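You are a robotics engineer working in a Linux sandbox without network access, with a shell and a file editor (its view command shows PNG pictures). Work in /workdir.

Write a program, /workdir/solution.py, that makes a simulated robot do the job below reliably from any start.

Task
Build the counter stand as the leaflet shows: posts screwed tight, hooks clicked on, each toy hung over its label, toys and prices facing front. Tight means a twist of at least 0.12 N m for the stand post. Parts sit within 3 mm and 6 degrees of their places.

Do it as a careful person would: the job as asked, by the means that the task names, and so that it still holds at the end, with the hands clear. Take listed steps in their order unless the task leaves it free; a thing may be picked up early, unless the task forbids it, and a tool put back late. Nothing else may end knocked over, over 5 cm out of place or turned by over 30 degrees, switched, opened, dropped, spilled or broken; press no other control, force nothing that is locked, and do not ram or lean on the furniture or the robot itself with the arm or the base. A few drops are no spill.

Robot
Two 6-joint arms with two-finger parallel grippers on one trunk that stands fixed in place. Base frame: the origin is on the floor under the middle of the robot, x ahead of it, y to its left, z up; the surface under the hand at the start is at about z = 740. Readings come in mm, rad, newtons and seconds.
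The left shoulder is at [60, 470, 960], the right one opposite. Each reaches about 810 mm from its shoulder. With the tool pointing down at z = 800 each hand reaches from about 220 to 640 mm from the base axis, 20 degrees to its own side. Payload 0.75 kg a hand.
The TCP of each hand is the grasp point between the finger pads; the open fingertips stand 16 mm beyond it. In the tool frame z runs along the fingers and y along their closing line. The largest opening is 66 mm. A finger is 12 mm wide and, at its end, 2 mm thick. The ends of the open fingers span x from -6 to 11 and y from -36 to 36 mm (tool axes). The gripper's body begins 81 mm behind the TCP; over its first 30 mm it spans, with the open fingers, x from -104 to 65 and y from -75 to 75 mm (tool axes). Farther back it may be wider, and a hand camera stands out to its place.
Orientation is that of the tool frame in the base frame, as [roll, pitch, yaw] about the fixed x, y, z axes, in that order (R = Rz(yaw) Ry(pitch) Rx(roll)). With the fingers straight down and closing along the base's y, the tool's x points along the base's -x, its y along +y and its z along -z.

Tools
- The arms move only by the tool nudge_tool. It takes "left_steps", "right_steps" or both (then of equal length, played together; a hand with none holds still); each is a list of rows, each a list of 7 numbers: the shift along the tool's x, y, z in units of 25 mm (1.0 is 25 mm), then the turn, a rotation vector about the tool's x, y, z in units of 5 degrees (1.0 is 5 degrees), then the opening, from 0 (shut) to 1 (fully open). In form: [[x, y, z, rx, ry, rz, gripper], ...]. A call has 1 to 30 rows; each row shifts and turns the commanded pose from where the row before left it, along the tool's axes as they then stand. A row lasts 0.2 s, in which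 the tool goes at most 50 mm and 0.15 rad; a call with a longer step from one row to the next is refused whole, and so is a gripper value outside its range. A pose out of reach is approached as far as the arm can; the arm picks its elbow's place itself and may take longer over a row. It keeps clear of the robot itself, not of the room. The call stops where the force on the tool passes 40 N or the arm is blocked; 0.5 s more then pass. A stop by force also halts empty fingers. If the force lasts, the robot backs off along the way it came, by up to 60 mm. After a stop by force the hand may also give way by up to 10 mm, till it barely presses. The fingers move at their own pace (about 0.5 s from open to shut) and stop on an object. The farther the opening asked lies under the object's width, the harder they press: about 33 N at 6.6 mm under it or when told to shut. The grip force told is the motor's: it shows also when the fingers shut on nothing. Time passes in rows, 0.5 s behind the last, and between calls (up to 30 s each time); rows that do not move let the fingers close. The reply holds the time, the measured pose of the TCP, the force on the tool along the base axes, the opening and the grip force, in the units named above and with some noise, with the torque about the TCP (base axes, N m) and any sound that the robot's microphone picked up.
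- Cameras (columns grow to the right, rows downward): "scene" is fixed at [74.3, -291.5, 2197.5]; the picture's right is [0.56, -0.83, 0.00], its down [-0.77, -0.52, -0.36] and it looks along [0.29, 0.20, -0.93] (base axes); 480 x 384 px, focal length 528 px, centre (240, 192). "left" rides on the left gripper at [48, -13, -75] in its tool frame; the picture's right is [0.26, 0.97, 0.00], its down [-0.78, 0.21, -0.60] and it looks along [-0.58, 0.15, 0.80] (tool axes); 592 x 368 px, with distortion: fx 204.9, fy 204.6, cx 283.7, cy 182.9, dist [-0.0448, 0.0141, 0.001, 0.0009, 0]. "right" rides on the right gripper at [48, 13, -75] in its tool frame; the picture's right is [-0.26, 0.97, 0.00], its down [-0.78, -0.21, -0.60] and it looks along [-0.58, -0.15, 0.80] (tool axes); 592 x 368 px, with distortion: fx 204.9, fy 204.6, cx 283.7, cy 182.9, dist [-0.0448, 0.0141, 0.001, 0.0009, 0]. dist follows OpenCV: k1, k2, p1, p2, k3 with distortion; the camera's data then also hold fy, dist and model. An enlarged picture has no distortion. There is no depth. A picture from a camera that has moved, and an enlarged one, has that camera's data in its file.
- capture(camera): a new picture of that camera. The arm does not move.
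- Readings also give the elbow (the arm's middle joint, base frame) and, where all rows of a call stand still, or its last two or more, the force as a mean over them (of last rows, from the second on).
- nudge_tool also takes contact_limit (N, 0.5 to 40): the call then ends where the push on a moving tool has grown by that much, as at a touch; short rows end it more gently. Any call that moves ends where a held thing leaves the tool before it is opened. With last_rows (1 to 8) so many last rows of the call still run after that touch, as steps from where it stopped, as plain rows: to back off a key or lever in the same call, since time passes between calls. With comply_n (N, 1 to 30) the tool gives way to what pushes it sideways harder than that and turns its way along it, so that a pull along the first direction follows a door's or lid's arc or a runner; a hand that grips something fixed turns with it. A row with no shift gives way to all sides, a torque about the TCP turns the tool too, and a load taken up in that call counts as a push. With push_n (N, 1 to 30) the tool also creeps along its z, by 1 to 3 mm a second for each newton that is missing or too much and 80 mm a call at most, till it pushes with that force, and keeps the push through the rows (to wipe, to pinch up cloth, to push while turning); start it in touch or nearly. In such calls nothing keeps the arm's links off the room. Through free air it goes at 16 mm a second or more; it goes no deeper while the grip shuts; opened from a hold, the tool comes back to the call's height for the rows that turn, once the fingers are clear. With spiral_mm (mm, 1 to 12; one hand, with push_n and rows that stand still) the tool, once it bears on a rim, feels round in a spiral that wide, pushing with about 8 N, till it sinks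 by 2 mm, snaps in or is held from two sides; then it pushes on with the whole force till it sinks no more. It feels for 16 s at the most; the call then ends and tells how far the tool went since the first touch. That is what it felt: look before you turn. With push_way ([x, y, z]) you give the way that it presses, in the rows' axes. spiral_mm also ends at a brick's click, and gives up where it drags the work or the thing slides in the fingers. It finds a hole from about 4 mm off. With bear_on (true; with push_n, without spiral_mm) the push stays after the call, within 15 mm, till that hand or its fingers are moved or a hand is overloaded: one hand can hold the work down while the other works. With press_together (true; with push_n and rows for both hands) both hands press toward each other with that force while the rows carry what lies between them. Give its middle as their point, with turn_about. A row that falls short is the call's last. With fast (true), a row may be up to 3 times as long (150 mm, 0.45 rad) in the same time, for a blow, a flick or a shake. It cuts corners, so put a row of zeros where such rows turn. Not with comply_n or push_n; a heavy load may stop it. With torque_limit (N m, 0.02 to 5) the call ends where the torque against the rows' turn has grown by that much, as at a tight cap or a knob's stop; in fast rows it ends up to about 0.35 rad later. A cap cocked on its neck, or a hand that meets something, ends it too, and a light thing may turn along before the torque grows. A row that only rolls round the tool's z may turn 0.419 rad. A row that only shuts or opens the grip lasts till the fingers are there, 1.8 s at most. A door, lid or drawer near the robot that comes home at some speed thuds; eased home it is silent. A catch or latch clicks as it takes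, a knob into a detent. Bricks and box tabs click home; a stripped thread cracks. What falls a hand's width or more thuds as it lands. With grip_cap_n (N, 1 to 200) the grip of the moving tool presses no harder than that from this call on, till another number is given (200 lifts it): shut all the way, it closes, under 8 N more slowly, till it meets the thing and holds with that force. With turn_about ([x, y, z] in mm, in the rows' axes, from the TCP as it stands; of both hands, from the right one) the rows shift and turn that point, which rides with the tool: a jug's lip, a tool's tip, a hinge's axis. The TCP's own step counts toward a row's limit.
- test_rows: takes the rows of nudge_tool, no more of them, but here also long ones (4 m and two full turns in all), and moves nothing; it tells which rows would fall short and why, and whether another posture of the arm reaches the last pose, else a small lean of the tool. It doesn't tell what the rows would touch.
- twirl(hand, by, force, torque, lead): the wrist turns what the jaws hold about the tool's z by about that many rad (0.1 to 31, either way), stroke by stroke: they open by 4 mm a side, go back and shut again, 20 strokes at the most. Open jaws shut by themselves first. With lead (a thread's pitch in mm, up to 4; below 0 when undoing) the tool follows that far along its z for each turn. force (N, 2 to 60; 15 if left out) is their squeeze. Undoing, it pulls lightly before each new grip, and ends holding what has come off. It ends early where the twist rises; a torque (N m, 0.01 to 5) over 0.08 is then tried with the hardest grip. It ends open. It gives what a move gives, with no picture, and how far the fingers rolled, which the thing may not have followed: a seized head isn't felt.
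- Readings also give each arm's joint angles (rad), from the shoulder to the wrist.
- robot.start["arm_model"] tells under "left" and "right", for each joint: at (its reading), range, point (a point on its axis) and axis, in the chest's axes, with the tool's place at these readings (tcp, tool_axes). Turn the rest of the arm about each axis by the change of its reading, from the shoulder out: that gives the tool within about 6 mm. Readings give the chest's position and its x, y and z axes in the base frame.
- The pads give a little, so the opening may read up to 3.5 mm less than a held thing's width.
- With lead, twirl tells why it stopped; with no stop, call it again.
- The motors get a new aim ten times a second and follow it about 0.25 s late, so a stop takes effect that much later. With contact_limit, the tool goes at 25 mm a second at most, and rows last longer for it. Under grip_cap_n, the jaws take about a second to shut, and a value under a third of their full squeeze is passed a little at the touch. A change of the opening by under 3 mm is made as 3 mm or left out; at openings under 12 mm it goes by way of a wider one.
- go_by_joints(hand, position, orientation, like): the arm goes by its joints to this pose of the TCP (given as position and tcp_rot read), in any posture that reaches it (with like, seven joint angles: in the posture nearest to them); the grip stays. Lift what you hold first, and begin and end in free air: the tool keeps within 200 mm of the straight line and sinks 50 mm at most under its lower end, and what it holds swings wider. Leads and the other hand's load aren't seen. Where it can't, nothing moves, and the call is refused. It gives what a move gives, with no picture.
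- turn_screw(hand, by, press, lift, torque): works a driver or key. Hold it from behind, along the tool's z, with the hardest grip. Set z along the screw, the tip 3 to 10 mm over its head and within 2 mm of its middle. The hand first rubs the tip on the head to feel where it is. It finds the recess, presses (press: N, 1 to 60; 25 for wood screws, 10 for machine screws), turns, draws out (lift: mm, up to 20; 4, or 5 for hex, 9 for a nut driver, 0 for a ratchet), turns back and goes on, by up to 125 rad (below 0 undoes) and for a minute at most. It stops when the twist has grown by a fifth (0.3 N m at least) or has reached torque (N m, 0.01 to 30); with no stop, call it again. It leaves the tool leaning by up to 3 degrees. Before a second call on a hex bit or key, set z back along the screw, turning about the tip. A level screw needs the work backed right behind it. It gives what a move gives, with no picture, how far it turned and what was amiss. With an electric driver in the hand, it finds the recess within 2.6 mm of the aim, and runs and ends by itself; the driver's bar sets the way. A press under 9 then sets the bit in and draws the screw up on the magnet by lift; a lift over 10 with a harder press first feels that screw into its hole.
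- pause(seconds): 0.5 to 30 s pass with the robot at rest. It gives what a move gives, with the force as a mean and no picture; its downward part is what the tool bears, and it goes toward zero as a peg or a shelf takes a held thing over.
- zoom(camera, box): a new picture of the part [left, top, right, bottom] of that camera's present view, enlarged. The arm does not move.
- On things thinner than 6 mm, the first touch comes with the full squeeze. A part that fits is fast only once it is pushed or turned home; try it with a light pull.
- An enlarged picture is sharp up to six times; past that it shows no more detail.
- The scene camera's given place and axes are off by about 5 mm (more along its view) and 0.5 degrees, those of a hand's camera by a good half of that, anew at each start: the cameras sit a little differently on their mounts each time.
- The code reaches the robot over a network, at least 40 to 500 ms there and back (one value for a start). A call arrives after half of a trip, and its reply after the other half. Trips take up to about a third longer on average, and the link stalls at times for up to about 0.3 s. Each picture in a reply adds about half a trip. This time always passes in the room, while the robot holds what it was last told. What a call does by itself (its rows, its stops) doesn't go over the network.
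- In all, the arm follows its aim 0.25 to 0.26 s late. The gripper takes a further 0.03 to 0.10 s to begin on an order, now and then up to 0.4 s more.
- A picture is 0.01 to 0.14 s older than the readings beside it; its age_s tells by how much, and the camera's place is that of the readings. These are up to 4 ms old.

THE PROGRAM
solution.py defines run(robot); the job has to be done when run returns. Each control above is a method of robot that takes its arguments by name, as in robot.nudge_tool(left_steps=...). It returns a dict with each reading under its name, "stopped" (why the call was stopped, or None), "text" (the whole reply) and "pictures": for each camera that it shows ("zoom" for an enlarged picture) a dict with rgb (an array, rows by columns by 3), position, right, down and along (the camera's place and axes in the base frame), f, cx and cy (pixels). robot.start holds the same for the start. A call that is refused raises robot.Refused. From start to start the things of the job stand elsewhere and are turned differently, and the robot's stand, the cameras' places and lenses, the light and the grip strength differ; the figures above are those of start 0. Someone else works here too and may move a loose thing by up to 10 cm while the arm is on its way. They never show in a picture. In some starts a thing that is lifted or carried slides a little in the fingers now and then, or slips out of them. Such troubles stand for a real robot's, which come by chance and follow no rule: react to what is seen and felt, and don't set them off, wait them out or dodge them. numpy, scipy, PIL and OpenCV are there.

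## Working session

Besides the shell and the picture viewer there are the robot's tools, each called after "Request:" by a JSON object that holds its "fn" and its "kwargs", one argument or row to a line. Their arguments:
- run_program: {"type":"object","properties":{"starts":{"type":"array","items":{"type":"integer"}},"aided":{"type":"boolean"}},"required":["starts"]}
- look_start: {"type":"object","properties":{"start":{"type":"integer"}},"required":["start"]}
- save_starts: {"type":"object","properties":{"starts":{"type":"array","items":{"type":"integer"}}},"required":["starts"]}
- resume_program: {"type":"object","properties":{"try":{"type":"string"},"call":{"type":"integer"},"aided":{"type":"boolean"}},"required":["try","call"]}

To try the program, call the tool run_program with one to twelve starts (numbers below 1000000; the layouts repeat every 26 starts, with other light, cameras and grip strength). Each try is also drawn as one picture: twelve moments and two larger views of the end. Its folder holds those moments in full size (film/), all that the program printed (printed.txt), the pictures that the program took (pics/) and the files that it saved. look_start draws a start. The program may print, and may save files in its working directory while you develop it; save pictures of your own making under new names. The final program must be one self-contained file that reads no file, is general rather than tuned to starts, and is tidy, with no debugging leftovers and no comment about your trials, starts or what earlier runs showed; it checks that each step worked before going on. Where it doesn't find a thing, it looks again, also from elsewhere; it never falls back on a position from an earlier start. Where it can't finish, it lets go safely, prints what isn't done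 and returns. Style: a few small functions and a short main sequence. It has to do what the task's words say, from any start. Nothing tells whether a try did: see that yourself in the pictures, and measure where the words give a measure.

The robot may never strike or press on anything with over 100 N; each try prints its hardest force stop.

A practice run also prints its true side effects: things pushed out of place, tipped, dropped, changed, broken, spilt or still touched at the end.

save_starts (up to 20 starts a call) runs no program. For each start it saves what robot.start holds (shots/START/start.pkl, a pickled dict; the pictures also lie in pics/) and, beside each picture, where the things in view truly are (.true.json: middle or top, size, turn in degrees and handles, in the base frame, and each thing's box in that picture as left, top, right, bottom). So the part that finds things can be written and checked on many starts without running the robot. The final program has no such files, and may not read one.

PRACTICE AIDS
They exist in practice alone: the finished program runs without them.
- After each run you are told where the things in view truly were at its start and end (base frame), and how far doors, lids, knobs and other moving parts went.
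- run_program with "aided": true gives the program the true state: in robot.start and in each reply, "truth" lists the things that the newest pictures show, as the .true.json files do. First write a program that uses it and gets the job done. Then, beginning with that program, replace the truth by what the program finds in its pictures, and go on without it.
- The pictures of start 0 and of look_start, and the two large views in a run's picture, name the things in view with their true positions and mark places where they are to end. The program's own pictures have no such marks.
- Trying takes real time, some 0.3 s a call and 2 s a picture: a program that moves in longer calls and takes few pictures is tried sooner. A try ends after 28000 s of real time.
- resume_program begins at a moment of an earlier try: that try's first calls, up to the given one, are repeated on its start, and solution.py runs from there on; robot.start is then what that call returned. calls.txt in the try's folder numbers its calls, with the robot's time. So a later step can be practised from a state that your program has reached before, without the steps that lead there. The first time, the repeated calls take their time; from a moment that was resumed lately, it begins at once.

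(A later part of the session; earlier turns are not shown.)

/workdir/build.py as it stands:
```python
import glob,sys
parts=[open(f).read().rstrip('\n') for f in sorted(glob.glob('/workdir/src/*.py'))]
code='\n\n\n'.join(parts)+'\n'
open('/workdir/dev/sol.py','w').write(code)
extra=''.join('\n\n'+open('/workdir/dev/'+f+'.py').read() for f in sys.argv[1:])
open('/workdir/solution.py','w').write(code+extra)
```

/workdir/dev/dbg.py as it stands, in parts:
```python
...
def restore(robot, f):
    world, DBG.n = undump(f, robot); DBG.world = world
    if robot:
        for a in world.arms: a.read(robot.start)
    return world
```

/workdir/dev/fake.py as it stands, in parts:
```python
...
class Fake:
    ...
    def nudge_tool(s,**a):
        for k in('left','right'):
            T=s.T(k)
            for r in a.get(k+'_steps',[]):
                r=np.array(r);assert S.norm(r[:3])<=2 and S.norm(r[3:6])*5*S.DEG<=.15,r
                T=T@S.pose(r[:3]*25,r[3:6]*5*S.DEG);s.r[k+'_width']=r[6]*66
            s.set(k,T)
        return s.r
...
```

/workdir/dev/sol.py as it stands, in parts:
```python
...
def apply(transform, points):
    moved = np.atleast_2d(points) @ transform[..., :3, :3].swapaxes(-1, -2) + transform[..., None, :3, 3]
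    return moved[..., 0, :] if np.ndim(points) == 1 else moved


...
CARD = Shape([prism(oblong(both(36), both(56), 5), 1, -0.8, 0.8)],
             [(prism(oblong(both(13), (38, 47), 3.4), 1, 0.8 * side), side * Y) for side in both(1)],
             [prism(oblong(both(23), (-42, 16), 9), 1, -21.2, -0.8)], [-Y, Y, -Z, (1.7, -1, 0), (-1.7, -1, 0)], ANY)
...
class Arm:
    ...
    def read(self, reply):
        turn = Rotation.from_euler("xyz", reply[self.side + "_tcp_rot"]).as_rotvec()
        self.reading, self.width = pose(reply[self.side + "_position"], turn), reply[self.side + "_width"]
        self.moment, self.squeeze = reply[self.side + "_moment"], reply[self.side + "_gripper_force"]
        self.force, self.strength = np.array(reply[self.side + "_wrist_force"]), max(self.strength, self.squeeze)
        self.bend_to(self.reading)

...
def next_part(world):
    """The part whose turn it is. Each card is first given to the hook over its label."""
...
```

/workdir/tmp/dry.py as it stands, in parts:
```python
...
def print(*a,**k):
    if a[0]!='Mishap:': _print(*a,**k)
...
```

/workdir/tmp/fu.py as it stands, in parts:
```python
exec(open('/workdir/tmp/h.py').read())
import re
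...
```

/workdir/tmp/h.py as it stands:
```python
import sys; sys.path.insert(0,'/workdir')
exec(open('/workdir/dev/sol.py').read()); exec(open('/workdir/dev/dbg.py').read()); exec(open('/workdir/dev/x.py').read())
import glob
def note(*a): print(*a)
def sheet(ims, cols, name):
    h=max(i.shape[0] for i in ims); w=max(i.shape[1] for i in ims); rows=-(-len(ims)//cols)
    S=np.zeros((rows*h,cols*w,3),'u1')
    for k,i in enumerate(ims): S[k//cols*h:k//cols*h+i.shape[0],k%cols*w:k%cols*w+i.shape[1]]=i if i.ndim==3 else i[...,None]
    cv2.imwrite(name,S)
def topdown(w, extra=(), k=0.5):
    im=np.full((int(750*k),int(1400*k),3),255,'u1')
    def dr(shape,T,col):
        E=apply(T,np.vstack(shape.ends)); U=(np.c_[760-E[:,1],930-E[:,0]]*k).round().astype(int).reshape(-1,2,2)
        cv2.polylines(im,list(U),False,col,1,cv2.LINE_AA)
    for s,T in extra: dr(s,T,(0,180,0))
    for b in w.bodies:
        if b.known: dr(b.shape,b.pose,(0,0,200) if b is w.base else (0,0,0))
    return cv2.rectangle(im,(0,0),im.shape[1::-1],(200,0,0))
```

Request:
{"fn": "run_program", "kwargs": {
  "starts": [104,105,106,111,112,113,118,121,123,126,129,133]
}}

```text
start 104: the program ran to its end; ended at 2628 s after 1366 calls; force stops 0; side effects: none; picture: runs/046_start104/film.png
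truly, at the start (base frame, mm): stand base middle [593.0, 144.0, 752.0], turned -90.0 degrees; hook bar middle [435.0, 34.0, 765.0], turned -102.0 degrees; yellow toy card middle [371.0, 299.0, 755.0], turned 34.0 degrees; blue toy card middle [445.0, 556.0, 751.0], turned -176.0 degrees; green toy card middle [764.0, 490.0, 751.0], turned 148.0 degrees; pink toy card middle [390.0, 428.0, 757.0], turned 88.0 degrees; price ticket holder middle [372.0, -354.0, 753.0], turned 169.0 degrees; price ticket holder middle [331.0, -237.0, 753.0], turned -173.0 degrees; price ticket holder middle [416.0, -282.0, 753.0], turned 46.0 degrees; price ticket holder middle [381.0, -197.0, 753.0], turned 174.0 degrees; header sign middle [292.0, 53.0, 770.0], turned -91.0 degrees; stand post middle [585.0, 463.0, 864.0], turned -90.0 degrees; stand post middle [585.0, 387.0, 864.0], turned -90.0 degrees; display hook middle [547.0, -106.0, 750.0], turned -152.0 degrees; display hook middle [573.0, -206.0, 782.0], turned -88.0 degrees; display hook middle [575.0, -252.0, 782.0], turned -88.0 degrees
truly, at the end (base frame, mm): stand base middle [458.0, 34.0, 752.0], turned -101.0 degrees; hook bar middle [497.0, 26.0, 917.0], turned -101.0 degrees; yellow toy card middle [472.0, 162.0, 853.0], turned -103.0 degrees; blue toy card middle [456.0, 78.0, 853.0], turned -101.0 degrees; green toy card middle [439.0, -5.0, 853.0], turned -101.0 degrees; pink toy card middle [424.0, -89.0, 853.0], turned -101.0 degrees; price ticket holder middle [415.0, 86.0, 940.0], turned -101.0 degrees; price ticket holder middle [400.0, 3.0, 940.0], turned -101.0 degrees; price ticket holder middle [432.0, 169.0, 940.0], turned -102.0 degrees; price ticket holder middle [383.0, -81.0, 940.0],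 turned -101.0 degrees; header sign middle [499.0, 27.0, 977.0], turned -101.0 degrees; stand post middle [466.0, -143.0, 862.0], turned 164.0 degrees; stand post middle [532.0, 195.0, 862.0], turned -104.0 degrees; display hook middle [425.0, -89.0, 918.0], turned -101.0 degrees; display hook middle [474.0, 161.0, 918.0], turned -101.0 degrees; display hook middle [457.0, 78.0, 918.0], turned -101.0 degrees
Mishap: the left hand is held up
The stand is built.

start 105: the program ran to its end; ended at 3648 s after 1716 calls; force stops 0; side effects: none; picture: runs/046_start105/film.png
truly, at the start (base frame, mm): stand base middle [542.0, 37.0, 752.0], turned -80.0 degrees; hook bar middle [412.0, 102.0, 765.0], turned -91.0 degrees; yellow toy card middle [520.0, 385.0, 755.0], turned -119.0 degrees; blue toy card middle [464.0, 498.0, 758.0], turned 43.0 degrees; green toy card middle [575.0, 271.0, 751.0], turned -83.0 degrees; pink toy card middle [326.0, 353.0, 751.0], turned 88.0 degrees; price ticket holder middle [627.0, -431.0, 753.0], turned -99.0 degrees; price ticket holder middle [507.0, -310.0, 753.0], turned 109.0 degrees; price ticket holder middle [432.0, -378.0, 753.0], turned 175.0 degrees; price ticket holder middle [414.0, -224.0, 753.0], turned -153.0 degrees; header sign middle [355.0, -18.0, 770.0], turned -90.0 degrees; stand post middle [686.0, 418.0, 864.0], turned -84.0 degrees; stand post middle [694.0, 342.0, 864.0], turned -84.0 degrees; display hook middle [606.0, -216.0, 782.0], turned -90.0 degrees; display hook middle [606.0, -262.0, 782.0], turned -90.0 degrees; display hook middle [606.0, -308.0, 782.0], turned -90.0 degrees
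truly, at the end (base frame, mm): stand base middle [513.0, 88.0, 752.0], turned -86.0 degrees; hook bar middle [553.0, 91.0, 917.0], turned -86.0 degrees; yellow toy card middle [492.0, 215.0, 853.0], turned -85.0 degrees; blue toy card middle [500.0, 130.0, 853.0], turned -86.0 degrees; green toy card middle [503.0, 45.0, 853.0], turned -86.0 degrees; pink toy card middle [511.0, -40.0, 853.0], turned -86.0 degrees; price ticket holder middle [453.0, 211.0, 940.0], turned -86.0 degrees; price ticket holder middle [466.0, 42.0, 940.0], turned -86.0 degrees; price ticket holder middle [459.0, 127.0, 940.0], turned -86.0 degrees; price ticket holder middle [472.0, -42.0, 940.0], turned -86.0 degrees; header sign middle [556.0, 91.0, 977.0], turned -86.0 degrees; stand post middle [568.0, -80.0, 862.0], turned 157.0 degrees; stand post middle [543.0, 263.0, 862.0], turned -82.0 degrees; display hook middle [502.0, 130.0, 918.0], turned -86.0 degrees; display hook middle [496.0, 215.0, 918.0], turned -86.0 degrees; display hook middle [508.0, 45.0, 918.0], turned -86.0 degrees
Mishap: the hook is not where it was
Mishap: the toy card is not where it was
Mishap: stopped in row 7 (left hand): the held thing left the tool; the commanded pose is now the measured one
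The stand is built.

start 106: the program ran to its end; ended at 5205 s after 2205 calls; force stops 0; side effects: ps toy3 is still touched; picture: runs/046_start106/film.png
truly, at the start (base frame, mm): stand base middle [506.0, 27.0, 752.0], turned -100.0 degrees; hook bar middle [647.0, -58.0, 765.0], turned 90.0 degrees; yellow toy card middle [500.0, 290.0, 751.0], turned 120.0 degrees; blue toy card middle [706.0, 357.0, 751.0], turned -124.0 degrees; green toy card middle [668.0, 438.0, 751.0], turned -154.0 degrees; pink toy card middle [292.0, 450.0, 751.0], turned 145.0 degrees; price ticket holder middle [553.0, -407.0, 753.0], turned 2.0 degrees; price ticket holder middle [339.0, -171.0, 753.0], turned -11.0 degrees; price ticket holder middle [409.0, -341.0, 753.0], turned -115.0 degrees; price ticket holder middle [465.0, -315.0, 753.0], turned 90.0 degrees; header sign middle [335.0, 98.0, 770.0], turned 78.0 degrees; stand post middle [536.0, 447.0, 864.0], turned -106.0 degrees; stand post middle [515.0, 374.0, 864.0], turned -106.0 degrees; display hook middle [536.0, -226.0, 769.0], turned -89.0 degrees; display hook middle [556.0, -262.0, 782.0], turned -90.0 degrees; display hook middle [556.0, -308.0, 782.0], turned -90.0 degrees
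truly, at the end (base frame, mm): stand base middle [503.0, 28.0, 752.0], turned -101.0 degrees; hook bar middle [543.0, 20.0, 917.0], turned -101.0 degrees; yellow toy card middle [514.0, 155.0, 853.0], turned -102.0 degrees; blue toy card middle [265.0, -28.0, 810.0], turned -49.0 degrees; green toy card middle [183.0, -45.0, 841.0], turned -77.0 degrees; pink toy card middle [292.0, 450.0, 751.0], turned 145.0 degrees; price ticket holder middle [553.0, -407.0, 753.0], turned 2.0 degrees; price ticket holder middle [339.0, -171.0, 753.0], turned -11.0 degrees; price ticket holder middle [409.0, -341.0, 753.0], turned -115.0 degrees; price ticket holder middle [465.0, -315.0, 753.0], turned 90.0 degrees; header sign middle [336.0, 98.0, 770.0], turned 78.0 degrees; stand post middle [513.0, -149.0, 862.0], turned -103.0 degrees; stand post middle [576.0, 189.0, 862.0], turned -141.0 degrees; display hook middle [472.0, -96.0, 918.0], turned -101.0 degrees; display hook middle [519.0, 155.0, 918.0], turned -101.0 degrees; display hook middle [503.0, 71.0, 918.0], turned -101.0 degrees
Mishap: the fingers missed the toy card
Mishap: the left hand is held up
Mishap: the toy card does not show in the fingers
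Mishap: the toy card is nowhere to be seen
Mishap: the toy card is nowhere to be seen
Mishap: the toy card is nowhere to be seen
Mishap: the toy card is not where it was
Mishap: the left hand is held up
Not done: toy card, toy card, toy card, price holder, price holder, price holder, price holder, header

start 111: the program ran to its end; ended at 3354 s after 1541 calls; force stops 0; side effects: none; picture: runs/046_start111/film.png
truly, at the start (base frame, mm): stand base middle [475.0, 60.0, 752.0], turned -90.0 degrees; hook bar middle [371.0, -46.0, 765.0], turned 88.0 degrees; yellow toy card middle [687.0, 131.0, 751.0], turned -165.0 degrees; blue toy card middle [642.0, 87.0, 752.0], turned 106.0 degrees; green toy card middle [454.0, 361.0, 751.0], turned 93.0 degrees; pink toy card middle [664.0, 363.0, 751.0], turned 135.0 degrees; price ticket holder middle [332.0, -284.0, 753.0], turned -108.0 degrees; price ticket holder middle [423.0, -469.0, 753.0], turned -61.0 degrees; price ticket holder middle [592.0, -273.0, 753.0], turned 85.0 degrees; price ticket holder middle [376.0, -323.0, 753.0], turned 92.0 degrees; header sign middle [265.0, 25.0, 770.0], turned -86.0 degrees; stand post middle [535.0, 413.0, 864.0], turned -90.0 degrees; stand post middle [535.0, 337.0, 864.0], turned -90.0 degrees; display hook middle [469.0, -243.0, 782.0], turned -76.0 degrees; display hook middle [480.0, -288.0, 782.0], turned -76.0 degrees; display hook middle [491.0, -333.0, 782.0], turned -76.0 degrees
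truly, at the end (base frame, mm): stand base middle [472.0, 60.0, 752.0], turned -89.0 degrees; hook bar middle [512.0, 61.0, 917.0], turned -89.0 degrees; yellow toy card middle [458.0, 188.0, 853.0], turned -90.0 degrees; blue toy card middle [459.0, 104.0, 853.0], turned -91.0 degrees; green toy card middle [461.0, 18.0, 853.0], turned -89.0 degrees; pink toy card middle [461.0, -68.0, 853.0], turned -89.0 degrees; price ticket holder middle [421.0, 104.0, 940.0], turned -90.0 degrees; price ticket holder middle [422.0, 19.0, 940.0], turned -90.0 degrees; price ticket holder middle [423.0, -68.0, 940.0], turned -89.0 degrees; price ticket holder middle [420.0, 187.0, 940.0], turned -89.0 degrees; header sign middle [514.0, 60.0, 977.0], turned -89.0 degrees; stand post middle [512.0, 233.0, 862.0], turned 1.0 degrees; stand post middle [516.0, -111.0, 862.0], turned -96.0 degrees; display hook middle [463.0, 103.0, 918.0], turned -90.0 degrees; display hook middle [465.0, -68.0, 918.0], turned -89.0 degrees; display hook middle [464.0, 18.0, 918.0], turned -90.0 degrees
Mishap: the toy card is not where it was
Mishap: no hand gets at the toy card
Mishap: the fingers missed the toy card
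Mishap: the fingers missed the toy card
Mishap: the fingers missed the toy card
The stand is built.

start 112: the program ran to its end; ended at 2828 s after 1346 calls; force stops 0; side effects: none; picture: runs/046_start112/film.png
truly, at the start (base frame, mm): stand base middle [546.0, 38.0, 752.0], turned -96.0 degrees; hook bar middle [421.0, 69.0, 765.0], turned -93.0 degrees; yellow toy card middle [407.0, 473.0, 800.0], turned 45.0 degrees; blue toy card middle [754.0, 346.0, 751.0], turned -171.0 degrees; green toy card middle [627.0, 489.0, 751.0], turned 169.0 degrees; pink toy card middle [275.0, 181.0, 751.0], turned -175.0 degrees; price ticket holder middle [352.0, -198.0, 753.0], turned 176.0 degrees; price ticket holder middle [436.0, -184.0, 753.0], turned -95.0 degrees; price ticket holder middle [423.0, -321.0, 753.0], turned 43.0 degrees; price ticket holder middle [368.0, -442.0, 753.0], turned -164.0 degrees; header sign middle [351.0, 64.0, 770.0], turned -87.0 degrees; stand post middle [609.0, 358.0, 864.0], turned -87.0 degrees; stand post middle [613.0, 282.0, 864.0], turned -87.0 degrees; display hook middle [576.0, -204.0, 782.0], turned -90.0 degrees; display hook middle [576.0, -250.0, 782.0], turned -90.0 degrees; display hook middle [576.0, -296.0, 782.0], turned -90.0 degrees
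truly, at the end (base frame, mm): stand base middle [494.0, 47.0, 752.0], turned -81.0 degrees; hook bar middle [533.0, 53.0, 917.0], turned -81.0 degrees; yellow toy card middle [462.0, 171.0, 853.0], turned -82.0 degrees; blue toy card middle [476.0, 86.0, 853.0], turned -82.0 degrees; green toy card middle [486.0, 2.0, 853.0], turned -81.0 degrees; pink toy card middle [500.0, -82.0, 853.0], turned -80.0 degrees; price ticket holder middle [424.0, 164.0, 940.0], turned -81.0 degrees; price ticket holder middle [437.0, 80.0, 940.0], turned -81.0 degrees; price ticket holder middle [450.0, -3.0, 940.0], turned -81.0 degrees; price ticket holder middle [464.0, -87.0, 940.0], turned -81.0 degrees; header sign middle [536.0, 53.0, 977.0], turned -81.0 degrees; stand post middle [563.0, -117.0, 862.0], turned 36.0 degrees; stand post middle [508.0, 223.0, 862.0], turned -82.0 degrees; display hook middle [479.0, 87.0, 918.0], turned -81.0 degrees; display hook middle [492.0, 3.0, 918.0], turned -81.0 degrees; display hook middle [465.0, 171.0, 918.0], turned -81.0 degrees
The stand is built.

start 113: the program ran to its end; ended at 3535 s after 1435 calls; force stops 0; side effects: none; picture: runs/046_start113/film.png
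truly, at the start (base frame, mm): stand base middle [522.0, 50.0, 752.0], turned -89.0 degrees; hook bar middle [410.0, 50.0, 765.0], turned -90.0 degrees; yellow toy card middle [355.0, 254.0, 754.0], turned -63.0 degrees; blue toy card middle [582.0, 369.0, 751.0], turned 117.0 degrees; green toy card middle [279.0, 280.0, 758.0], turned 103.0 degrees; pink toy card middle [369.0, 559.0, 751.0], turned -16.0 degrees; price ticket holder middle [652.0, -329.0, 753.0], turned 177.0 degrees; price ticket holder middle [308.0, -421.0, 753.0], turned -13.0 degrees; price ticket holder middle [475.0, -440.0, 753.0], turned 22.0 degrees; price ticket holder middle [383.0, -329.0, 753.0], turned -68.0 degrees; header sign middle [325.0, -44.0, 770.0], turned -97.0 degrees; stand post middle [697.0, 342.0, 864.0], turned -67.0 degrees; stand post middle [727.0, 272.0, 864.0], turned -67.0 degrees; display hook middle [519.0, -207.0, 782.0], turned -77.0 degrees; display hook middle [530.0, -251.0, 782.0], turned -77.0 degrees; display hook middle [540.0, -296.0, 782.0], turned -77.0 degrees
truly, at the end (base frame, mm): stand base middle [503.0, 60.0, 752.0], turned -84.0 degrees; hook bar middle [543.0, 64.0, 917.0], turned -84.0 degrees; yellow toy card middle [479.0, 186.0, 853.0], turned -84.0 degrees; blue toy card middle [489.0, 101.0, 853.0], turned -83.0 degrees; green toy card middle [498.0, 16.0, 853.0], turned -84.0 degrees; pink toy card middle [506.0, -68.0, 853.0], turned -83.0 degrees; price ticket holder middle [457.0, 13.0, 940.0], turned -84.0 degrees; price ticket holder middle [467.0, -72.0, 940.0], turned -84.0 degrees; price ticket holder middle [447.0, 96.0, 940.0], turned -84.0 degrees; price ticket holder middle [438.0, 181.0, 940.0], turned -84.0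 degrees; header sign middle [546.0, 64.0, 977.0], turned -84.0 degrees; stand post middle [565.0, -106.0, 862.0], turned 174.0 degrees; stand post middle [526.0, 236.0, 862.0], turned -61.0 degrees; display hook middle [481.0, 186.0, 918.0], turned -84.0 degrees; display hook middle [490.0, 101.0, 918.0], turned -83.0 degrees; display hook middle [500.0, 17.0, 918.0], turned -84.0 degrees
The stand is built.

start 118: the program ran to its end; ended at 5563 s after 2601 calls; force stops 0; side effects: none; picture: runs/046_start118/film.png
truly, at the start (base frame, mm): stand base middle [498.0, 40.0, 752.0], turned -86.0 degrees; hook bar middle [347.0, 41.0, 765.0], turned 84.0 degrees; yellow toy card middle [601.0, 518.0, 751.0], turned 113.0 degrees; blue toy card middle [424.0, 554.0, 751.0], turned 161.0 degrees; green toy card middle [261.0, 461.0, 755.0], turned -165.0 degrees; pink toy card middle [349.0, 543.0, 766.0], turned 127.0 degrees; price ticket holder middle [355.0, -407.0, 753.0], turned 81.0 degrees; price ticket holder middle [437.0, -246.0, 753.0], turned -16.0 degrees; price ticket holder middle [452.0, -328.0, 753.0], turned -111.0 degrees; price ticket holder middle [392.0, -380.0, 753.0], turned 88.0 degrees; header sign middle [256.0, 104.0, 770.0], turned -94.0 degrees; stand post middle [454.0, 369.0, 864.0], turned -79.0 degrees; stand post middle [468.0, 294.0, 864.0], turned -79.0 degrees; display hook middle [535.0, -242.0, 782.0], turned -90.0 degrees; display hook middle [535.0, -288.0, 782.0], turned -90.0 degrees; display hook middle [535.0, -334.0, 782.0], turned -90.0 degrees
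truly, at the end (base frame, mm): stand base middle [500.0, 38.0, 752.0], turned -88.0 degrees; hook bar middle [540.0, 40.0, 917.0], turned -88.0 degrees; yellow toy card middle [495.0, 166.0, 853.0], turned -71.0 degrees; blue toy card middle [490.0, 81.0, 853.0], turned -89.0 degrees; green toy card middle [489.0, -5.0, 853.0], turned -87.0 degrees; pink toy card middle [483.0, -94.0, 851.0], turned -46.0 degrees; price ticket holder middle [454.0, -91.0, 940.0], turned -87.0 degrees; price ticket holder middle [443.0, 163.0, 940.0], turned -88.0 degrees; price ticket holder middle [451.0, -6.0, 940.0], turned -88.0 degrees; price ticket holder middle [447.0, 79.0, 940.0], turned -87.0 degrees; header sign middle [542.0, 40.0, 977.0], turned -87.0 degrees; stand post middle [549.0, -132.0, 862.0], turned -152.0 degrees; stand post middle [534.0, 212.0, 862.0], turned -126.0 degrees; display hook middle [486.0, 166.0, 918.0], turned -88.0 degrees; display hook middle [489.0, 80.0, 918.0], turned -87.0 degrees; display hook middle [497.0, -90.0, 918.0], turned -88.0 degrees
Mishap: stopped in row 15 (left hand): the held thing left the tool; the commanded pose is now the measured one
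Mishap: the toy card is not where it was
Mishap: the toy card does not sit in its seat
Mishap: the base is not where it was
Mishap: the toy card does not sit in its seat
Mishap: the toy card is not where it was
Mishap: the toy card is nowhere to be seen
Mishap: the toy card is nowhere to be seen
Mishap: the toy card is nowhere to be seen
Mishap: the toy card is not where it was
Mishap: the toy card is not where it was
ENOUGH ['toy card']

start 121: the program ran to its end; ended at 2200 s after 1083 calls; force stops 0; side effects: ps bar on the floor; picture: runs/046_start121/film.png
truly, at the start (base frame, mm): stand base middle [533.0, 124.0, 752.0], turned 89.0 degrees; hook bar middle [424.0, 114.0, 765.0], turned -91.0 degrees; yellow toy card middle [432.0, 638.0, 751.0], turned 143.0 degrees; blue toy card middle [329.0, 337.0, 756.0], turned 39.0 degrees; green toy card middle [753.0, 276.0, 751.0], turned -95.0 degrees; pink toy card middle [496.0, 500.0, 751.0], turned -13.0 degrees; price ticket holder middle [408.0, -401.0, 753.0], turned -116.0 degrees; price ticket holder middle [384.0, -74.0, 753.0], turned 88.0 degrees; price ticket holder middle [354.0, 40.0, 753.0], turned -77.0 degrees; price ticket holder middle [552.0, -383.0, 753.0], turned -88.0 degrees; header sign middle [308.0, 64.0, 770.0], turned -88.0 degrees; stand post middle [585.0, 463.0, 864.0], turned -90.0 degrees; stand post middle [585.0, 387.0, 864.0], turned -90.0 degrees; display hook middle [593.0, -85.0, 750.0], turned -168.0 degrees; display hook middle [597.0, -214.0, 782.0], turned -75.0 degrees; display hook middle [609.0, -259.0, 782.0], turned -75.0 degrees
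truly, at the end (base frame, mm): stand base middle [531.0, -68.0, 752.0], turned -102.0 degrees; hook bar middle [288.0, -304.0, 12.0], turned -70.0 degrees; yellow toy card middle [372.0, 627.0, 751.0], turned 143.0 degrees; blue toy card middle [329.0, 337.0, 756.0], turned 39.0 degrees; green toy card middle [753.0, 276.0, 751.0], turned -95.0 degrees; pink toy card middle [496.0, 500.0, 751.0], turned -13.0 degrees; price ticket holder middle [340.0, -418.0, 753.0], turned 14.0 degrees; price ticket holder middle [418.0, -510.0, 753.0], turned 169.0 degrees; price ticket holder middle [542.0, 608.0, 753.0], turned 125.0 degrees; price ticket holder middle [552.0, -383.0, 753.0], turned -88.0 degrees; header sign middle [624.0, 574.0, 770.0], turned 124.0 degrees; stand post middle [535.0, -245.0, 862.0], turned 139.0 degrees; stand post middle [608.0, 91.0, 862.0], turned 161.0 degrees; display hook middle [361.0, -85.0, 750.0], turned -73.0 degrees; display hook middle [481.0, -362.0, 762.0], turned -169.0 degrees; display hook middle [628.0, -266.0, 782.0], turned -86.0 degrees
Mishap: stopped in row 5 (right hand): the held thing left the tool; the commanded pose is now the measured one
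Mishap: the hook is not where it was
Mishap: no hand gets at the bar
Mishap: no hand gets at the bar
Mishap: no hand gets at the bar
Mishap: no hand gets at the bar
Mishap: no hand gets at the bar
Mishap: no hand gets at the bar
Mishap: no hand gets at the bar
Not done: bar, hook, hook, hook, hook, toy card, toy card, toy card, toy card, price holder, price holder, price holder, price holder, header

start 123: the program ran to its end; ended at 3515 s after 1636 calls; force stops 0; side effects: none; picture: runs/046_start123/film.png
truly, at the start (base frame, mm): stand base middle [531.0, 7.0, 752.0], turned 87.0 degrees; hook bar middle [394.0, -27.0, 765.0], turned 89.0 degrees; yellow toy card middle [465.0, 281.0, 751.0], turned -106.0 degrees; blue toy card middle [480.0, 499.0, 751.0], turned -47.0 degrees; green toy card middle [259.0, 384.0, 754.0], turned -76.0 degrees; pink toy card middle [277.0, 470.0, 754.0], turned -160.0 degrees; price ticket holder middle [320.0, -31.0, 753.0], turned -109.0 degrees; price ticket holder middle [385.0, -298.0, 753.0], turned -45.0 degrees; price ticket holder middle [316.0, -424.0, 753.0], turned -3.0 degrees; price ticket holder middle [314.0, -182.0, 753.0], turned 132.0 degrees; header sign middle [260.0, 41.0, 770.0], turned -88.0 degrees; stand post middle [609.0, 359.0, 864.0], turned -107.0 degrees; stand post middle [587.0, 286.0, 864.0], turned -107.0 degrees; display hook middle [573.0, -234.0, 766.0], turned 103.0 degrees; display hook middle [525.0, -305.0, 782.0], turned -96.0 degrees; display hook middle [520.0, -351.0, 782.0], turned -96.0 degrees
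truly, at the end (base frame, mm): stand base middle [497.0, -1.0, 752.0], turned -104.0 degrees; hook bar middle [536.0, -11.0, 917.0], turned -104.0 degrees; yellow toy card middle [518.0, 125.0, 853.0], turned -104.0 degrees; blue toy card middle [499.0, 42.0, 853.0], turned -104.0 degrees; green toy card middle [474.0, -39.0, 853.0], turned -104.0 degrees; pink toy card middle [456.0, -123.0, 853.0], turned -104.0 degrees; price ticket holder middle [437.0, -30.0, 940.0], turned -103.0 degrees; price ticket holder middle [417.0, -112.0, 940.0], turned -104.0 degrees; price ticket holder middle [478.0, 135.0, 940.0], turned -104.0 degrees; price ticket holder middle [458.0, 52.0, 940.0], turned -104.0 degrees; header sign middle [538.0, -11.0, 977.0], turned -104.0 degrees; stand post middle [497.0, -178.0, 862.0], turned 25.0 degrees; stand post middle [579.0, 156.0, 862.0], turned 157.0 degrees; display hook middle [459.0, -123.0, 918.0], turned -104.0 degrees; display hook middle [519.0, 125.0, 918.0], turned -104.0 degrees; display hook middle [499.0, 42.0, 918.0], turned -104.0 degrees
Mishap: the hook does not sit in its seat
Mishap: the toy card is not where it was
Mishap: the toy card does not show in the fingers
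The stand is built.

start 126: the program ran to its end; ended at 3908 s after 2071 calls; force stops 0; side effects: none; picture: runs/046_start126/film.png
truly, at the start (base frame, mm): stand base middle [676.0, 176.0, 752.0], turned 175.0 degrees; hook bar middle [436.0, 46.0, 765.0], turned -86.0 degrees; yellow toy card middle [446.0, 579.0, 751.0], turned -69.0 degrees; blue toy card middle [393.0, 43.0, 752.0], turned 56.0 degrees; green toy card middle [486.0, 432.0, 770.0], turned -95.0 degrees; pink toy card middle [535.0, 439.0, 751.0], turned 175.0 degrees; price ticket holder middle [582.0, -443.0, 753.0], turned -176.0 degrees; price ticket holder middle [367.0, -66.0, 753.0], turned 74.0 degrees; price ticket holder middle [413.0, -236.0, 753.0], turned 118.0 degrees; price ticket holder middle [570.0, -125.0, 753.0], turned 128.0 degrees; header sign middle [298.0, 166.0, 770.0], turned -93.0 degrees; stand post middle [623.0, 428.0, 864.0], turned -75.0 degrees; stand post middle [642.0, 354.0, 864.0], turned -75.0 degrees; display hook middle [567.0, -196.0, 782.0], turned -110.0 degrees; display hook middle [551.0, -239.0, 782.0], turned -110.0 degrees; display hook middle [535.0, -283.0, 782.0], turned -110.0 degrees
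truly, at the end (base frame, mm): stand base middle [461.0, -160.0, 752.0], turned -102.0 degrees; hook bar middle [500.0, -168.0, 917.0], turned -102.0 degrees; yellow toy card middle [479.0, -33.0, 853.0], turned -102.0 degrees; blue toy card middle [458.0, -116.0, 853.0], turned -102.0 degrees; green toy card middle [441.0, -199.0, 853.0], turned -102.0 degrees; pink toy card middle [424.0, -282.0, 853.0], turned -102.0 degrees; price ticket holder middle [385.0, -274.0, 940.0], turned -102.0 degrees; price ticket holder middle [403.0, -190.0, 940.0], turned -102.0 degrees; price ticket holder middle [438.0, -24.0, 940.0], turned -102.0 degrees; price ticket holder middle [420.0, -107.0, 940.0], turned -102.0 degrees; header sign middle [503.0, -168.0, 977.0], turned -102.0 degrees; stand post middle [467.0, -337.0, 862.0], turned 35.0 degrees; stand post middle [538.0, 0.0, 862.0], turned -125.0 degrees; display hook middle [462.0, -116.0, 918.0], turned -102.0 degrees; display hook middle [480.0, -33.0, 918.0], turned -102.0 degrees; display hook middle [426.0, -283.0, 918.0], turned -102.0 degrees
Mishap: the hook is not where it was
Mishap: the hook does not sit in its seat
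Mishap: the hook is not where it was
Mishap: the hook is not where it was
Mishap: the hook is not where it was
Mishap: no clear way for the left arm
Mishap: no clear way for the left arm
Mishap: no clear way for the left arm
Mishap: no clear way for the left arm
Mishap: no clear way for the left arm
Mishap: no clear way for the left arm
Mishap: the fingers missed the toy card
The stand is built.

start 129: the program ran to its end; ended at 2714 s after 1432 calls; force stops 0; side effects: none; picture: runs/046_start129/film.png
truly, at the start (base frame, mm): stand base middle [491.0, 70.0, 752.0], turned -88.0 degrees; hook bar middle [349.0, 101.0, 765.0], turned -90.0 degrees; yellow toy card middle [372.0, 595.0, 751.0], turned 137.0 degrees; blue toy card middle [473.0, 433.0, 751.0], turned -5.0 degrees; green toy card middle [446.0, 352.0, 751.0], turned 9.0 degrees; pink toy card middle [259.0, 435.0, 756.0], turned -165.0 degrees; price ticket holder middle [285.0, -331.0, 753.0], turned 135.0 degrees; price ticket holder middle [291.0, -177.0, 753.0], turned -86.0 degrees; price ticket holder middle [235.0, -210.0, 753.0], turned 131.0 degrees; price ticket holder middle [355.0, -197.0, 753.0], turned -29.0 degrees; header sign middle [263.0, 80.0, 770.0], turned -81.0 degrees; stand post middle [604.0, 391.0, 864.0], turned -107.0 degrees; stand post middle [583.0, 318.0, 864.0], turned -107.0 degrees; display hook middle [506.0, -166.0, 782.0], turned -90.0 degrees; display hook middle [506.0, -212.0, 782.0], turned -90.0 degrees; display hook middle [506.0, -258.0, 782.0], turned -90.0 degrees
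truly, at the end (base frame, mm): stand base middle [496.0, 70.0, 752.0], turned -88.0 degrees; hook bar middle [536.0, 71.0, 917.0], turned -88.0 degrees; yellow toy card middle [509.0, 200.0, 852.0], turned -96.0 degrees; blue toy card middle [442.0, 59.0, 805.0], turned -69.0 degrees; green toy card middle [478.0, 101.0, 869.0], turned -80.0 degrees; pink toy card middle [237.0, 418.0, 751.0], turned 179.0 degrees; price ticket holder middle [285.0, -331.0, 753.0], turned 135.0 degrees; price ticket holder middle [291.0, -177.0, 753.0], turned -86.0 degrees; price ticket holder middle [235.0, -210.0, 753.0], turned 131.0 degrees; price ticket holder middle [355.0, -197.0, 753.0], turned -29.0 degrees; header sign middle [398.0, 79.0, 749.0], turned -88.0 degrees; stand post middle [544.0, -101.0, 862.0], turned -131.0 degrees; stand post middle [533.0, 243.0, 862.0], turned 151.0 degrees; display hook middle [484.0, 197.0, 918.0], turned -88.0 degrees; display hook middle [486.0, 112.0, 918.0], turned -88.0 degrees; display hook middle [489.0, 27.0, 918.0], turned -88.0 degrees
Mishap: stopped in row 14 (left hand): the arm was blocked; the commanded pose is now the measured one
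Mishap: the card belongs on another hook
Mishap: the toy card does not sit in its seat
Mishap: no hand gets at the toy card
Mishap: no hand gets at the toy card
Mishap: no hand gets at the toy card
Mishap: no hand gets at the toy card
Mishap: no hand gets at the toy card
Mishap: the toy card does not sit in its seat
Mishap: the toy card is not where it was
Mishap: the toy card is not where it was
Mishap: the right hand is held up
Mishap: the toy card is not where it was
Mishap: the toy card is not where it was
Mishap: the toy card is not where it was
Mishap: the toy card is not where it was
Mishap: the toy card is not where it was
Mishap: the toy card is not where it was
Not done: toy card, toy card, toy card, toy card, price holder, price holder, price holder, price holder, header

start 133: the program ran to its end; ended at 3172 s after 1487 calls; force stops 0; side effects: none; picture: runs/046_start133/film.png
truly, at the start (base frame, mm): stand base middle [465.0, 136.0, 752.0], turned -91.0 degrees; hook bar middle [359.0, 88.0, 765.0], turned -90.0 degrees; yellow toy card middle [256.0, 591.0, 751.0], turned 138.0 degrees; blue toy card middle [416.0, 537.0, 751.0], turned 5.0 degrees; green toy card middle [716.0, 150.0, 751.0], turned 2.0 degrees; pink toy card middle [681.0, 249.0, 752.0], turned 34.0 degrees; price ticket holder middle [335.0, -316.0, 753.0], turned -76.0 degrees; price ticket holder middle [458.0, -401.0, 753.0], turned -1.0 degrees; price ticket holder middle [277.0, -339.0, 753.0], turned 132.0 degrees; price ticket holder middle [492.0, -108.0, 753.0], turned -97.0 degrees; header sign middle [302.0, -56.0, 770.0], turned 93.0 degrees; stand post middle [570.0, 479.0, 864.0], turned -101.0 degrees; stand post middle [555.0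, 405.0, 864.0], turned -101.0 degrees; display hook middle [502.0, -177.0, 782.0], turned -90.0 degrees; display hook middle [503.0, -223.0, 782.0], turned -90.0 degrees; display hook middle [503.0, -269.0, 782.0], turned -90.0 degrees
truly, at the end (base frame, mm): stand base middle [462.0, 135.0, 752.0], turned -92.0 degrees; hook bar middle [502.0, 134.0, 917.0], turned -92.0 degrees; yellow toy card middle [453.0, 263.0, 853.0], turned -92.0 degrees; blue toy card middle [453.0, 178.0, 853.0], turned -91.0 degrees; green toy card middle [449.0, 93.0, 853.0], turned -91.0 degrees; pink toy card middle [444.0, 8.0, 853.0], turned -91.0 degrees; price ticket holder middle [414.0, 263.0, 940.0], turned -92.0 degrees; price ticket holder middle [409.0, 94.0, 940.0], turned -91.0 degrees; price ticket holder middle [412.0, 178.0, 940.0], turned -91.0 degrees; price ticket holder middle [408.0, 9.0, 940.0], turned -91.0 degrees; header sign middle [504.0, 134.0, 977.0], turned 88.0 degrees; stand post middle [508.0, 306.0, 862.0], turned -111.0 degrees; display hook middle [457.0, 263.0, 918.0], turned -92.0 degrees; display hook middle [455.0, 178.0, 918.0], turned -91.0 degrees; display hook middle [452.0, 93.0, 918.0], turned -91.0 degrees; display hook middle [450.0, 8.0, 918.0], turned -91.0 degrees
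Mishap: the toy card does not show in the fingers
Mishap: stopped in row 9 (left hand): the held thing left the tool; the commanded pose is now the measured one
The stand is built.
```

```bash
cd /workdir; for s in 106 129; do echo == $s; ./lg 046_start$s 'INSTALL toy|MISHAP|PICK toy|GRIP toy|CLING|PULL|HANDOVER toy|DOWN|TEXT' 135 | sed -E 's/\[([0-9]+ ){8,}[0-9inf. ]*\]//' | head -26; done
```

```text
== 106
526 PULL 18 -18.368137199617607
538 PULL 18 -22.63759173499281
552 PULL 17 -26.666178756991187
682 TEXT ['heard: snap']
758 TEXT ['heard: snap']
805 TEXT ['heard: snap']
871 TEXT ['heard: snap']
872 INSTALL toy card 7 0
872 PICK toy card 0 6 0 125 14.0 6 [43.5 0 -8.5] [-1 0 -0.]
881 GRIP toy card 1.6 0.0 25.3
883 MISHAP the fingers missed the toy card [15.0, 0.0]
890 INSTALL toy card 7 1
913 PICK toy card 0 3 0 120 15.1 1 [27.78 0 -59.84] [0.5 0 0.87]
920 GRIP toy card 1.6 4.0 33.1
921 HANDOVER toy card 8.4  [35.12 0 33.18] [-0.97 0 0.26]
937 GRIP toy card 1.6 0.3 33.5
939 HANDOVER toy card 4.4  [-31.61 0 54.28] [0.87 0 -0.5]
955 GRIP toy card 1.6 0.6 33.0
987 INSTALL toy card 9 0
987 PICK toy card 0 3 0 80 14.0 8 [33.3 0 52.58] [-0.97 0 -0.26]
997 GRIP toy card 1.6 6.8 32.7
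997 PULL 14 8.850064766887037
1003 CLING False
1003 HANDOVER toy card 10.3  [-30.66 0 -60.05] [-0.26 0 0.97]
1018 GRIP toy card 1.6 0.1 32.2
1020 HANDOVER toy card 5.3  [-24.82 0 56.12] [0.26 0 -0.97]
== 129
570 TEXT ['heard: snap']
632 TEXT ['heard: snap']
684 TEXT ['heard: snap']
733 TEXT ['heard: snap']
734 INSTALL toy card 7 0
734 PICK toy card 0 5 0 31 4.2 128 [-35.12 0 30.82] [0.97 0 -0.26]
744 GRIP toy card 1.6 11.5 32.9
773 INSTALL toy card 10 0
773 PICK toy card 0 4 0 46 12.5 66 [-39.9 0 -53.95] [0.71 0 0.71]
782 GRIP toy card 1.6 8.0 33.6
782 PULL 7 -34.70442984124713
787 CLING True
787 HANDOVER toy card 4.0  [-22.46 0 55.49] [-0.71 0 -0.71]
802 GRIP toy card 1.6 0.4 32.7
803 DOWN toy card 228 -10.2 45 [536 -456 777.] [0.27 0.92 0.29]
804 TEXT ['stopped in row 14 (left hand): the arm was blocked; the commanded pose is now the measured one']
804 MISHAP stopped in row 14 (left hand): the arm was blocked; the commanded pose is now the measured one [2.7, 6.7]
806 TEXT ['stopped in row 8 (left hand): the arm was blocked; the commanded pose is now the measured one']
807 TEXT ['stopped in row 9 (right hand): the held thing left the tool; the commanded pose is now the measured one']
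817 INSTALL toy card 10 1
817 DOWN toy card 370 -10.7 45 [484 629 769.] [-0.25 0.93 -0.28]
824 DOWN toy card 279 -10.3 45 [444 -457 778.] [0.21 0.91 0.35]
852 PICK toy card 0 4 0 32 12.2 135 [-34.5 0 35.5] [1 0 -0.]
860 GRIP toy card 1.6 4.2 32.6
861 HANDOVER toy card 9.0  [34.49 0 43.46] [-0.71 0 0.71]
886 GRIP toy card 1.6 2.1 33.0
```

```bash
cd /workdir; ./lg 046_start129 'move|fit' 125 800 807; ./lg 046_start106 'move|fit|MISHAP|GRIP' 110 996 1005; N=15 C=3 S=0.7 ./fm 046_start129 787-787 791-792 800-801; cp tmp/m.png tmp/m1.png;  N=6 C=3 S=0.7 ./fm 046_start106 994-994 1003-1009 1015-1016 1024-1025; python - <<'E'
import cv2,numpy as np
a,b=cv2.imread('/workdir/tmp/m1.png'),cv2.imread('/workdir/tmp/m.png'); w=min(a.shape[1],b.shape[1]); cv2.imwrite('/workdir/tmp/m.png',np.vstack([a[:,:w],b[:,:w]]))
E
```

```text
800 move r 3 2.0s tcp [210.7 -38.1 931.6] miss [-0.3 -0.5 -3.5] dq [-1 8.1 0.6 -2.7 2 0.7] F [-0.5 -0.9 -1.9] w 14.7
801 move r 2 1.6s tcp [211.1 -36.8 936.9] miss [0.1 0.9 1.8] dq [0.8 -1.3 -2.7 0.8 1.9 0] F [0.2 -0.5 0.2] w 14.7
803 move l 9 4.8s tcp [381.4 71.4 871.8] miss [-46.7 -37.5 5.8] dq [-112.7 -8.6 -3 20.3 19.1 -5.1] F [-13.6 -11.4 8.4] w 0.2
996 move l 2 1.7s tcp [644.6 359.6 768.2] miss [-0.3 0.5 0.3] dq [0.1 -1.6 4 5 0.2 -7] F [-1.9 0.4 0.7] w 24.5
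997 GRIP toy card 1.6 6.8 32.7
998 move l 9 3.4s tcp [589.6 324.8 796.2] miss [5.2 2.5 7.4] dq [7.8 -8.1 -5.1 14.5 2.8 8.3] F [-0.2 0.5 3.8] 
999 move l 6 2.3s tcp [589.6 325 833.9] miss [0 0.2 -2.3] dq [0.8 4 -0.1 0.5 -3 -3.9] F [0.6 0 -0.8] w 0.4
1000 move l 3 1.7s tcp [588.8 325.4 842.9] miss [-0.7 0.4 -1] dq [0 -0.5 6 5.3 -2.6 -7.1] F [-0.7 0 -0.4] w 0.
1001 fit s_toy_card FAIL 0.12 sur 0.8 inno [-0.4 -0.4 -2.8 -1 5 0.3] at [668.2 436.8 753.2]
1002 fit l_toy_card FAIL 0.01 sur 0.0 inno [-0.4 0.6 0 0.2 0.1 -0.1] at [668.2 436.8 753.2]
1003 fit r_toy_card FAIL
```

View /workdir/tmp/m.png

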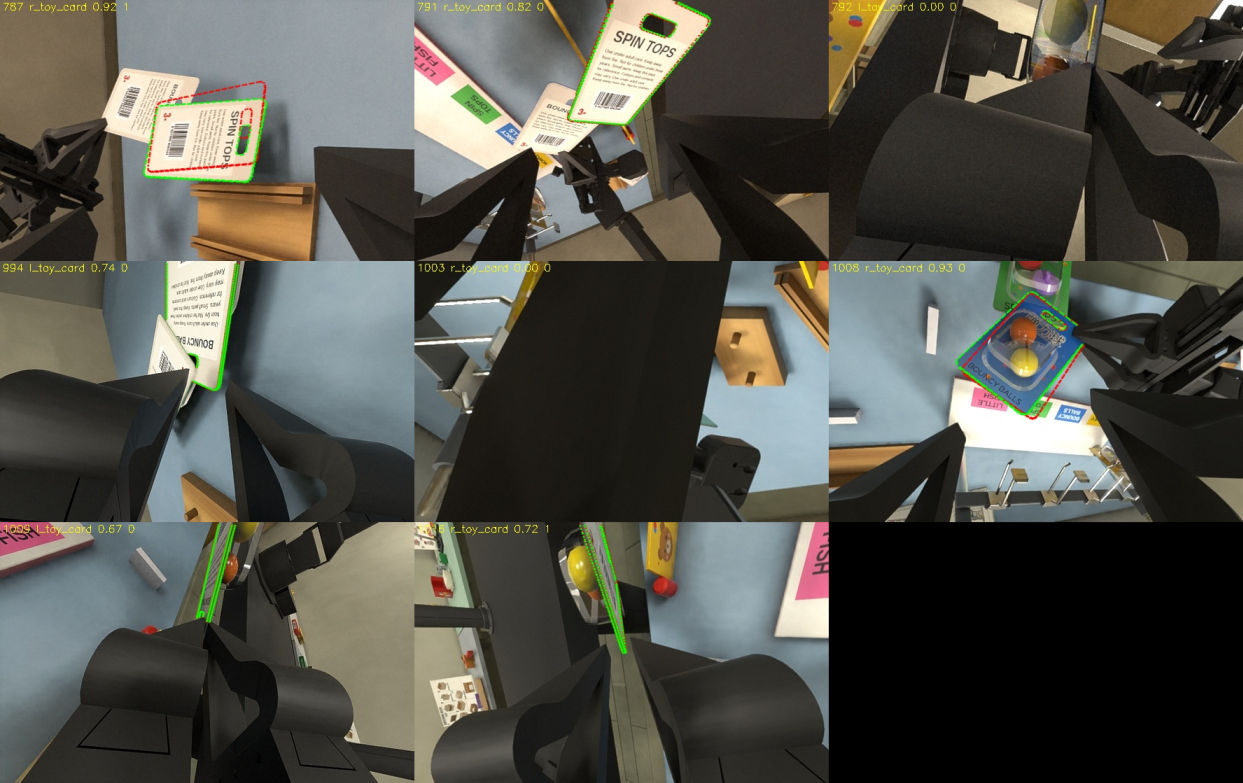

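```bash
cd /workdir; for f in $(grep -l "CLING True" runs/*/log.txt); do r=$(basename $(dirname $f)); n=$(./lg $r 'CLING True' | head -1 | cut -d' ' -f1); g=$(./lg $r 'GRIP' 100 $n | head -1 | cut -d' ' -f1); echo "$r L$((${r##*start}%26)) $n $(./lg $r 'move' 130 $g | head -1 | sed -E 's/dq.*F/F/')"; done; cat > tmp/wg.py <<'E'
exec(open('/workdir/tmp/h.py').read())
ims=[]
for f in ('046_start106','046_start129'):
    w=restore(None,'/workdir/runs/%s/state_seen.pkl'%f); next_part(w)
    C={'ybgp'[w.parts.index(p.host)-3]:p for p in w.parts if p.shape is CARD}
    T=inv(C['g'].pose)@C['b'].pose; print(T.round(2)); im=np.full((560,560,3),255,'u1')
    for P,col in ((np.eye(4),(0,150,0)),(T,(200,0,0))):
        E=apply(P,np.vstack(CARD.ends)); cv2.polylines(im,list((np.c_[280+2*E[:,0],200-2*E[:,2]]).round().astype(int).reshape(-1,2,2)),False,col,1,cv2.LINE_AA)
    ims.append(im)
sheet(ims,2,'/workdir/tmp/m.png')
E
python tmp/wg.py; ls runs | grep -E 'start(2|28|54|80|25|51|77)$' | tr '\n' ' '
```

```text
043_start100 L22 1313 1327 move l 9 4.9s tcp [288.8 202 851.2] miss [-0.9 0 0.7] F [-0.2 -0.1 -2.2] w 0.0
043_start85 L7 1593 1691 move l 6 2.2s tcp [569 535.1 835.7] miss [0.6 -0.7 -0.7] F [-1.5 -1 -0.3] w 0.5
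046_start123 L19 1245 1293 move l 6 2.6s tcp [395.3 584.7 811.9] miss [0.3 -1.9 1] F [0.1 0.1 -0.5] w 0.0
046_start126 L22 1591 1729 move r 6 2.1s tcp [227.8 1.4 990] miss [-0.2 0.5 -0.5] F [0 4.3 -0.1] w 15.0
046_start129 L25 787 803 move l 9 4.8s tcp [381.4 71.4 871.8] miss [-46.7 -37.5 5.8] F [-13.6 -11.4 8.4] w 0.2
046_start133 L3 210 264 move l 6 2.5s tcp [517.4 622.2 816.8] miss [0 -2.9 -2.3] F [-0.8 -0.1 -0.9] w 0.4
[[  0.87  -0.     0.5    1.75]
 [ -0.01   1.     0.02  -1.06]
 [ -0.5   -0.02   0.87 -89.16]
 [  0.     0.     0.     1.  ]]
[[  0.97   0.01  -0.24  39.61]
 [ -0.     1.     0.02  -2.06]
 [  0.24  -0.01   0.97 -76.45]
 [  0.     0.     0.     1.  ]]
004_start2 027_start25 028_start28 029_start25 030_start2 030_start25 037_start25 039_start54 042_start51 043_start77 043_start80 
```

View /workdir/tmp/m.png

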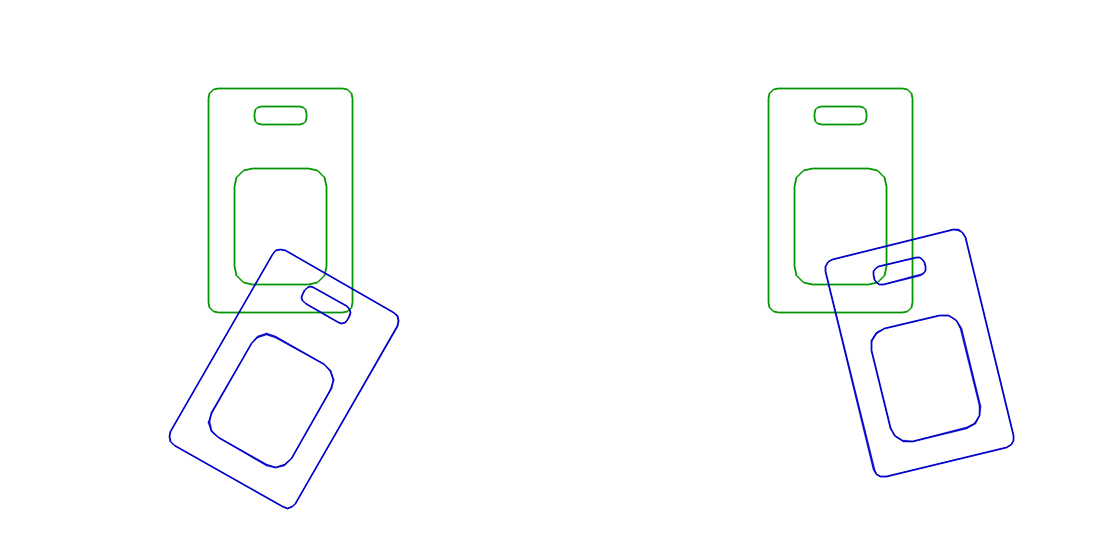

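```bash
cd /workdir; cp solution.py tmp/solution_046.py; cat > tmp/wedge_head.py <<'E'
import numpy as np, cv2
from scipy.spatial.transform import Rotation as R
from numpy.linalg import norm
class S: r=None; aim={}
def cards(robot):
    t=robot.capture(camera='scene')['truth']; t=t if isinstance(t,list) else t['scene']
    c={x['name'].split()[0]:np.array(x.get('centre',x.get('middle'))) for x in t if 'card' in x['name']}
    return c.get('blue',np.zeros(3)),c.get('green',np.zeros(3))
def show(robot,tag):
    r=S.r; b,g=cards(robot); d=np.subtract(r['left_position'],r['right_position'])
    print(tag,'tcp %.1f cards %.1f'%(norm(d),norm(b-g)),'F',np.round(r['left_wrist_force']),np.round(r['right_wrist_force']),'w',r['left_width'],r['right_width'],(r['stopped'] or '')[:70],flush=True)
def sync():
    for s in ('left','right'): S.aim[s]=R.from_euler('xyz',S.r[s+'_tcp_rot'])
def go(robot,**moves):
    a={}
    for s,rows in moves.items():
        out=[]
        for shift,turn in rows:
            out.append([*(S.aim[s].inv().apply(shift)/25),*(S.aim[s].inv().apply(turn)/5),0.]); S.aim[s]=R.from_rotvec(turn,degrees=True)*S.aim[s]
        a[s+'_steps']=out
    S.r=robot.nudge_tool(**a)
    if S.r['stopped']: sync()
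def way():
    d=np.subtract(S.r['left_position'],S.r['right_position']); return d/norm(d)
O=np.zeros(3)
E
cat tmp/wedge_head.py > solution.py; cat >> solution.py <<'E'
def run(robot):
    S.r=robot.start; sync(); show(robot,'start'); print(way(), [S.aim[s].as_matrix()[:,1:].T.round(2).tolist() for s in S.aim])
    for k in range(14):
        u=way(); go(robot,left=[(3*u,O)]*2+[(O,O)]*3,right=[(-3*u,O)]*2+[(O,O)]*3); show(robot,k)
        if S.r['stopped']: break
        if k in (4,7):
            S.r=robot.pause(seconds=15); show(robot,'pause')
E
```

```text
(no output)
```

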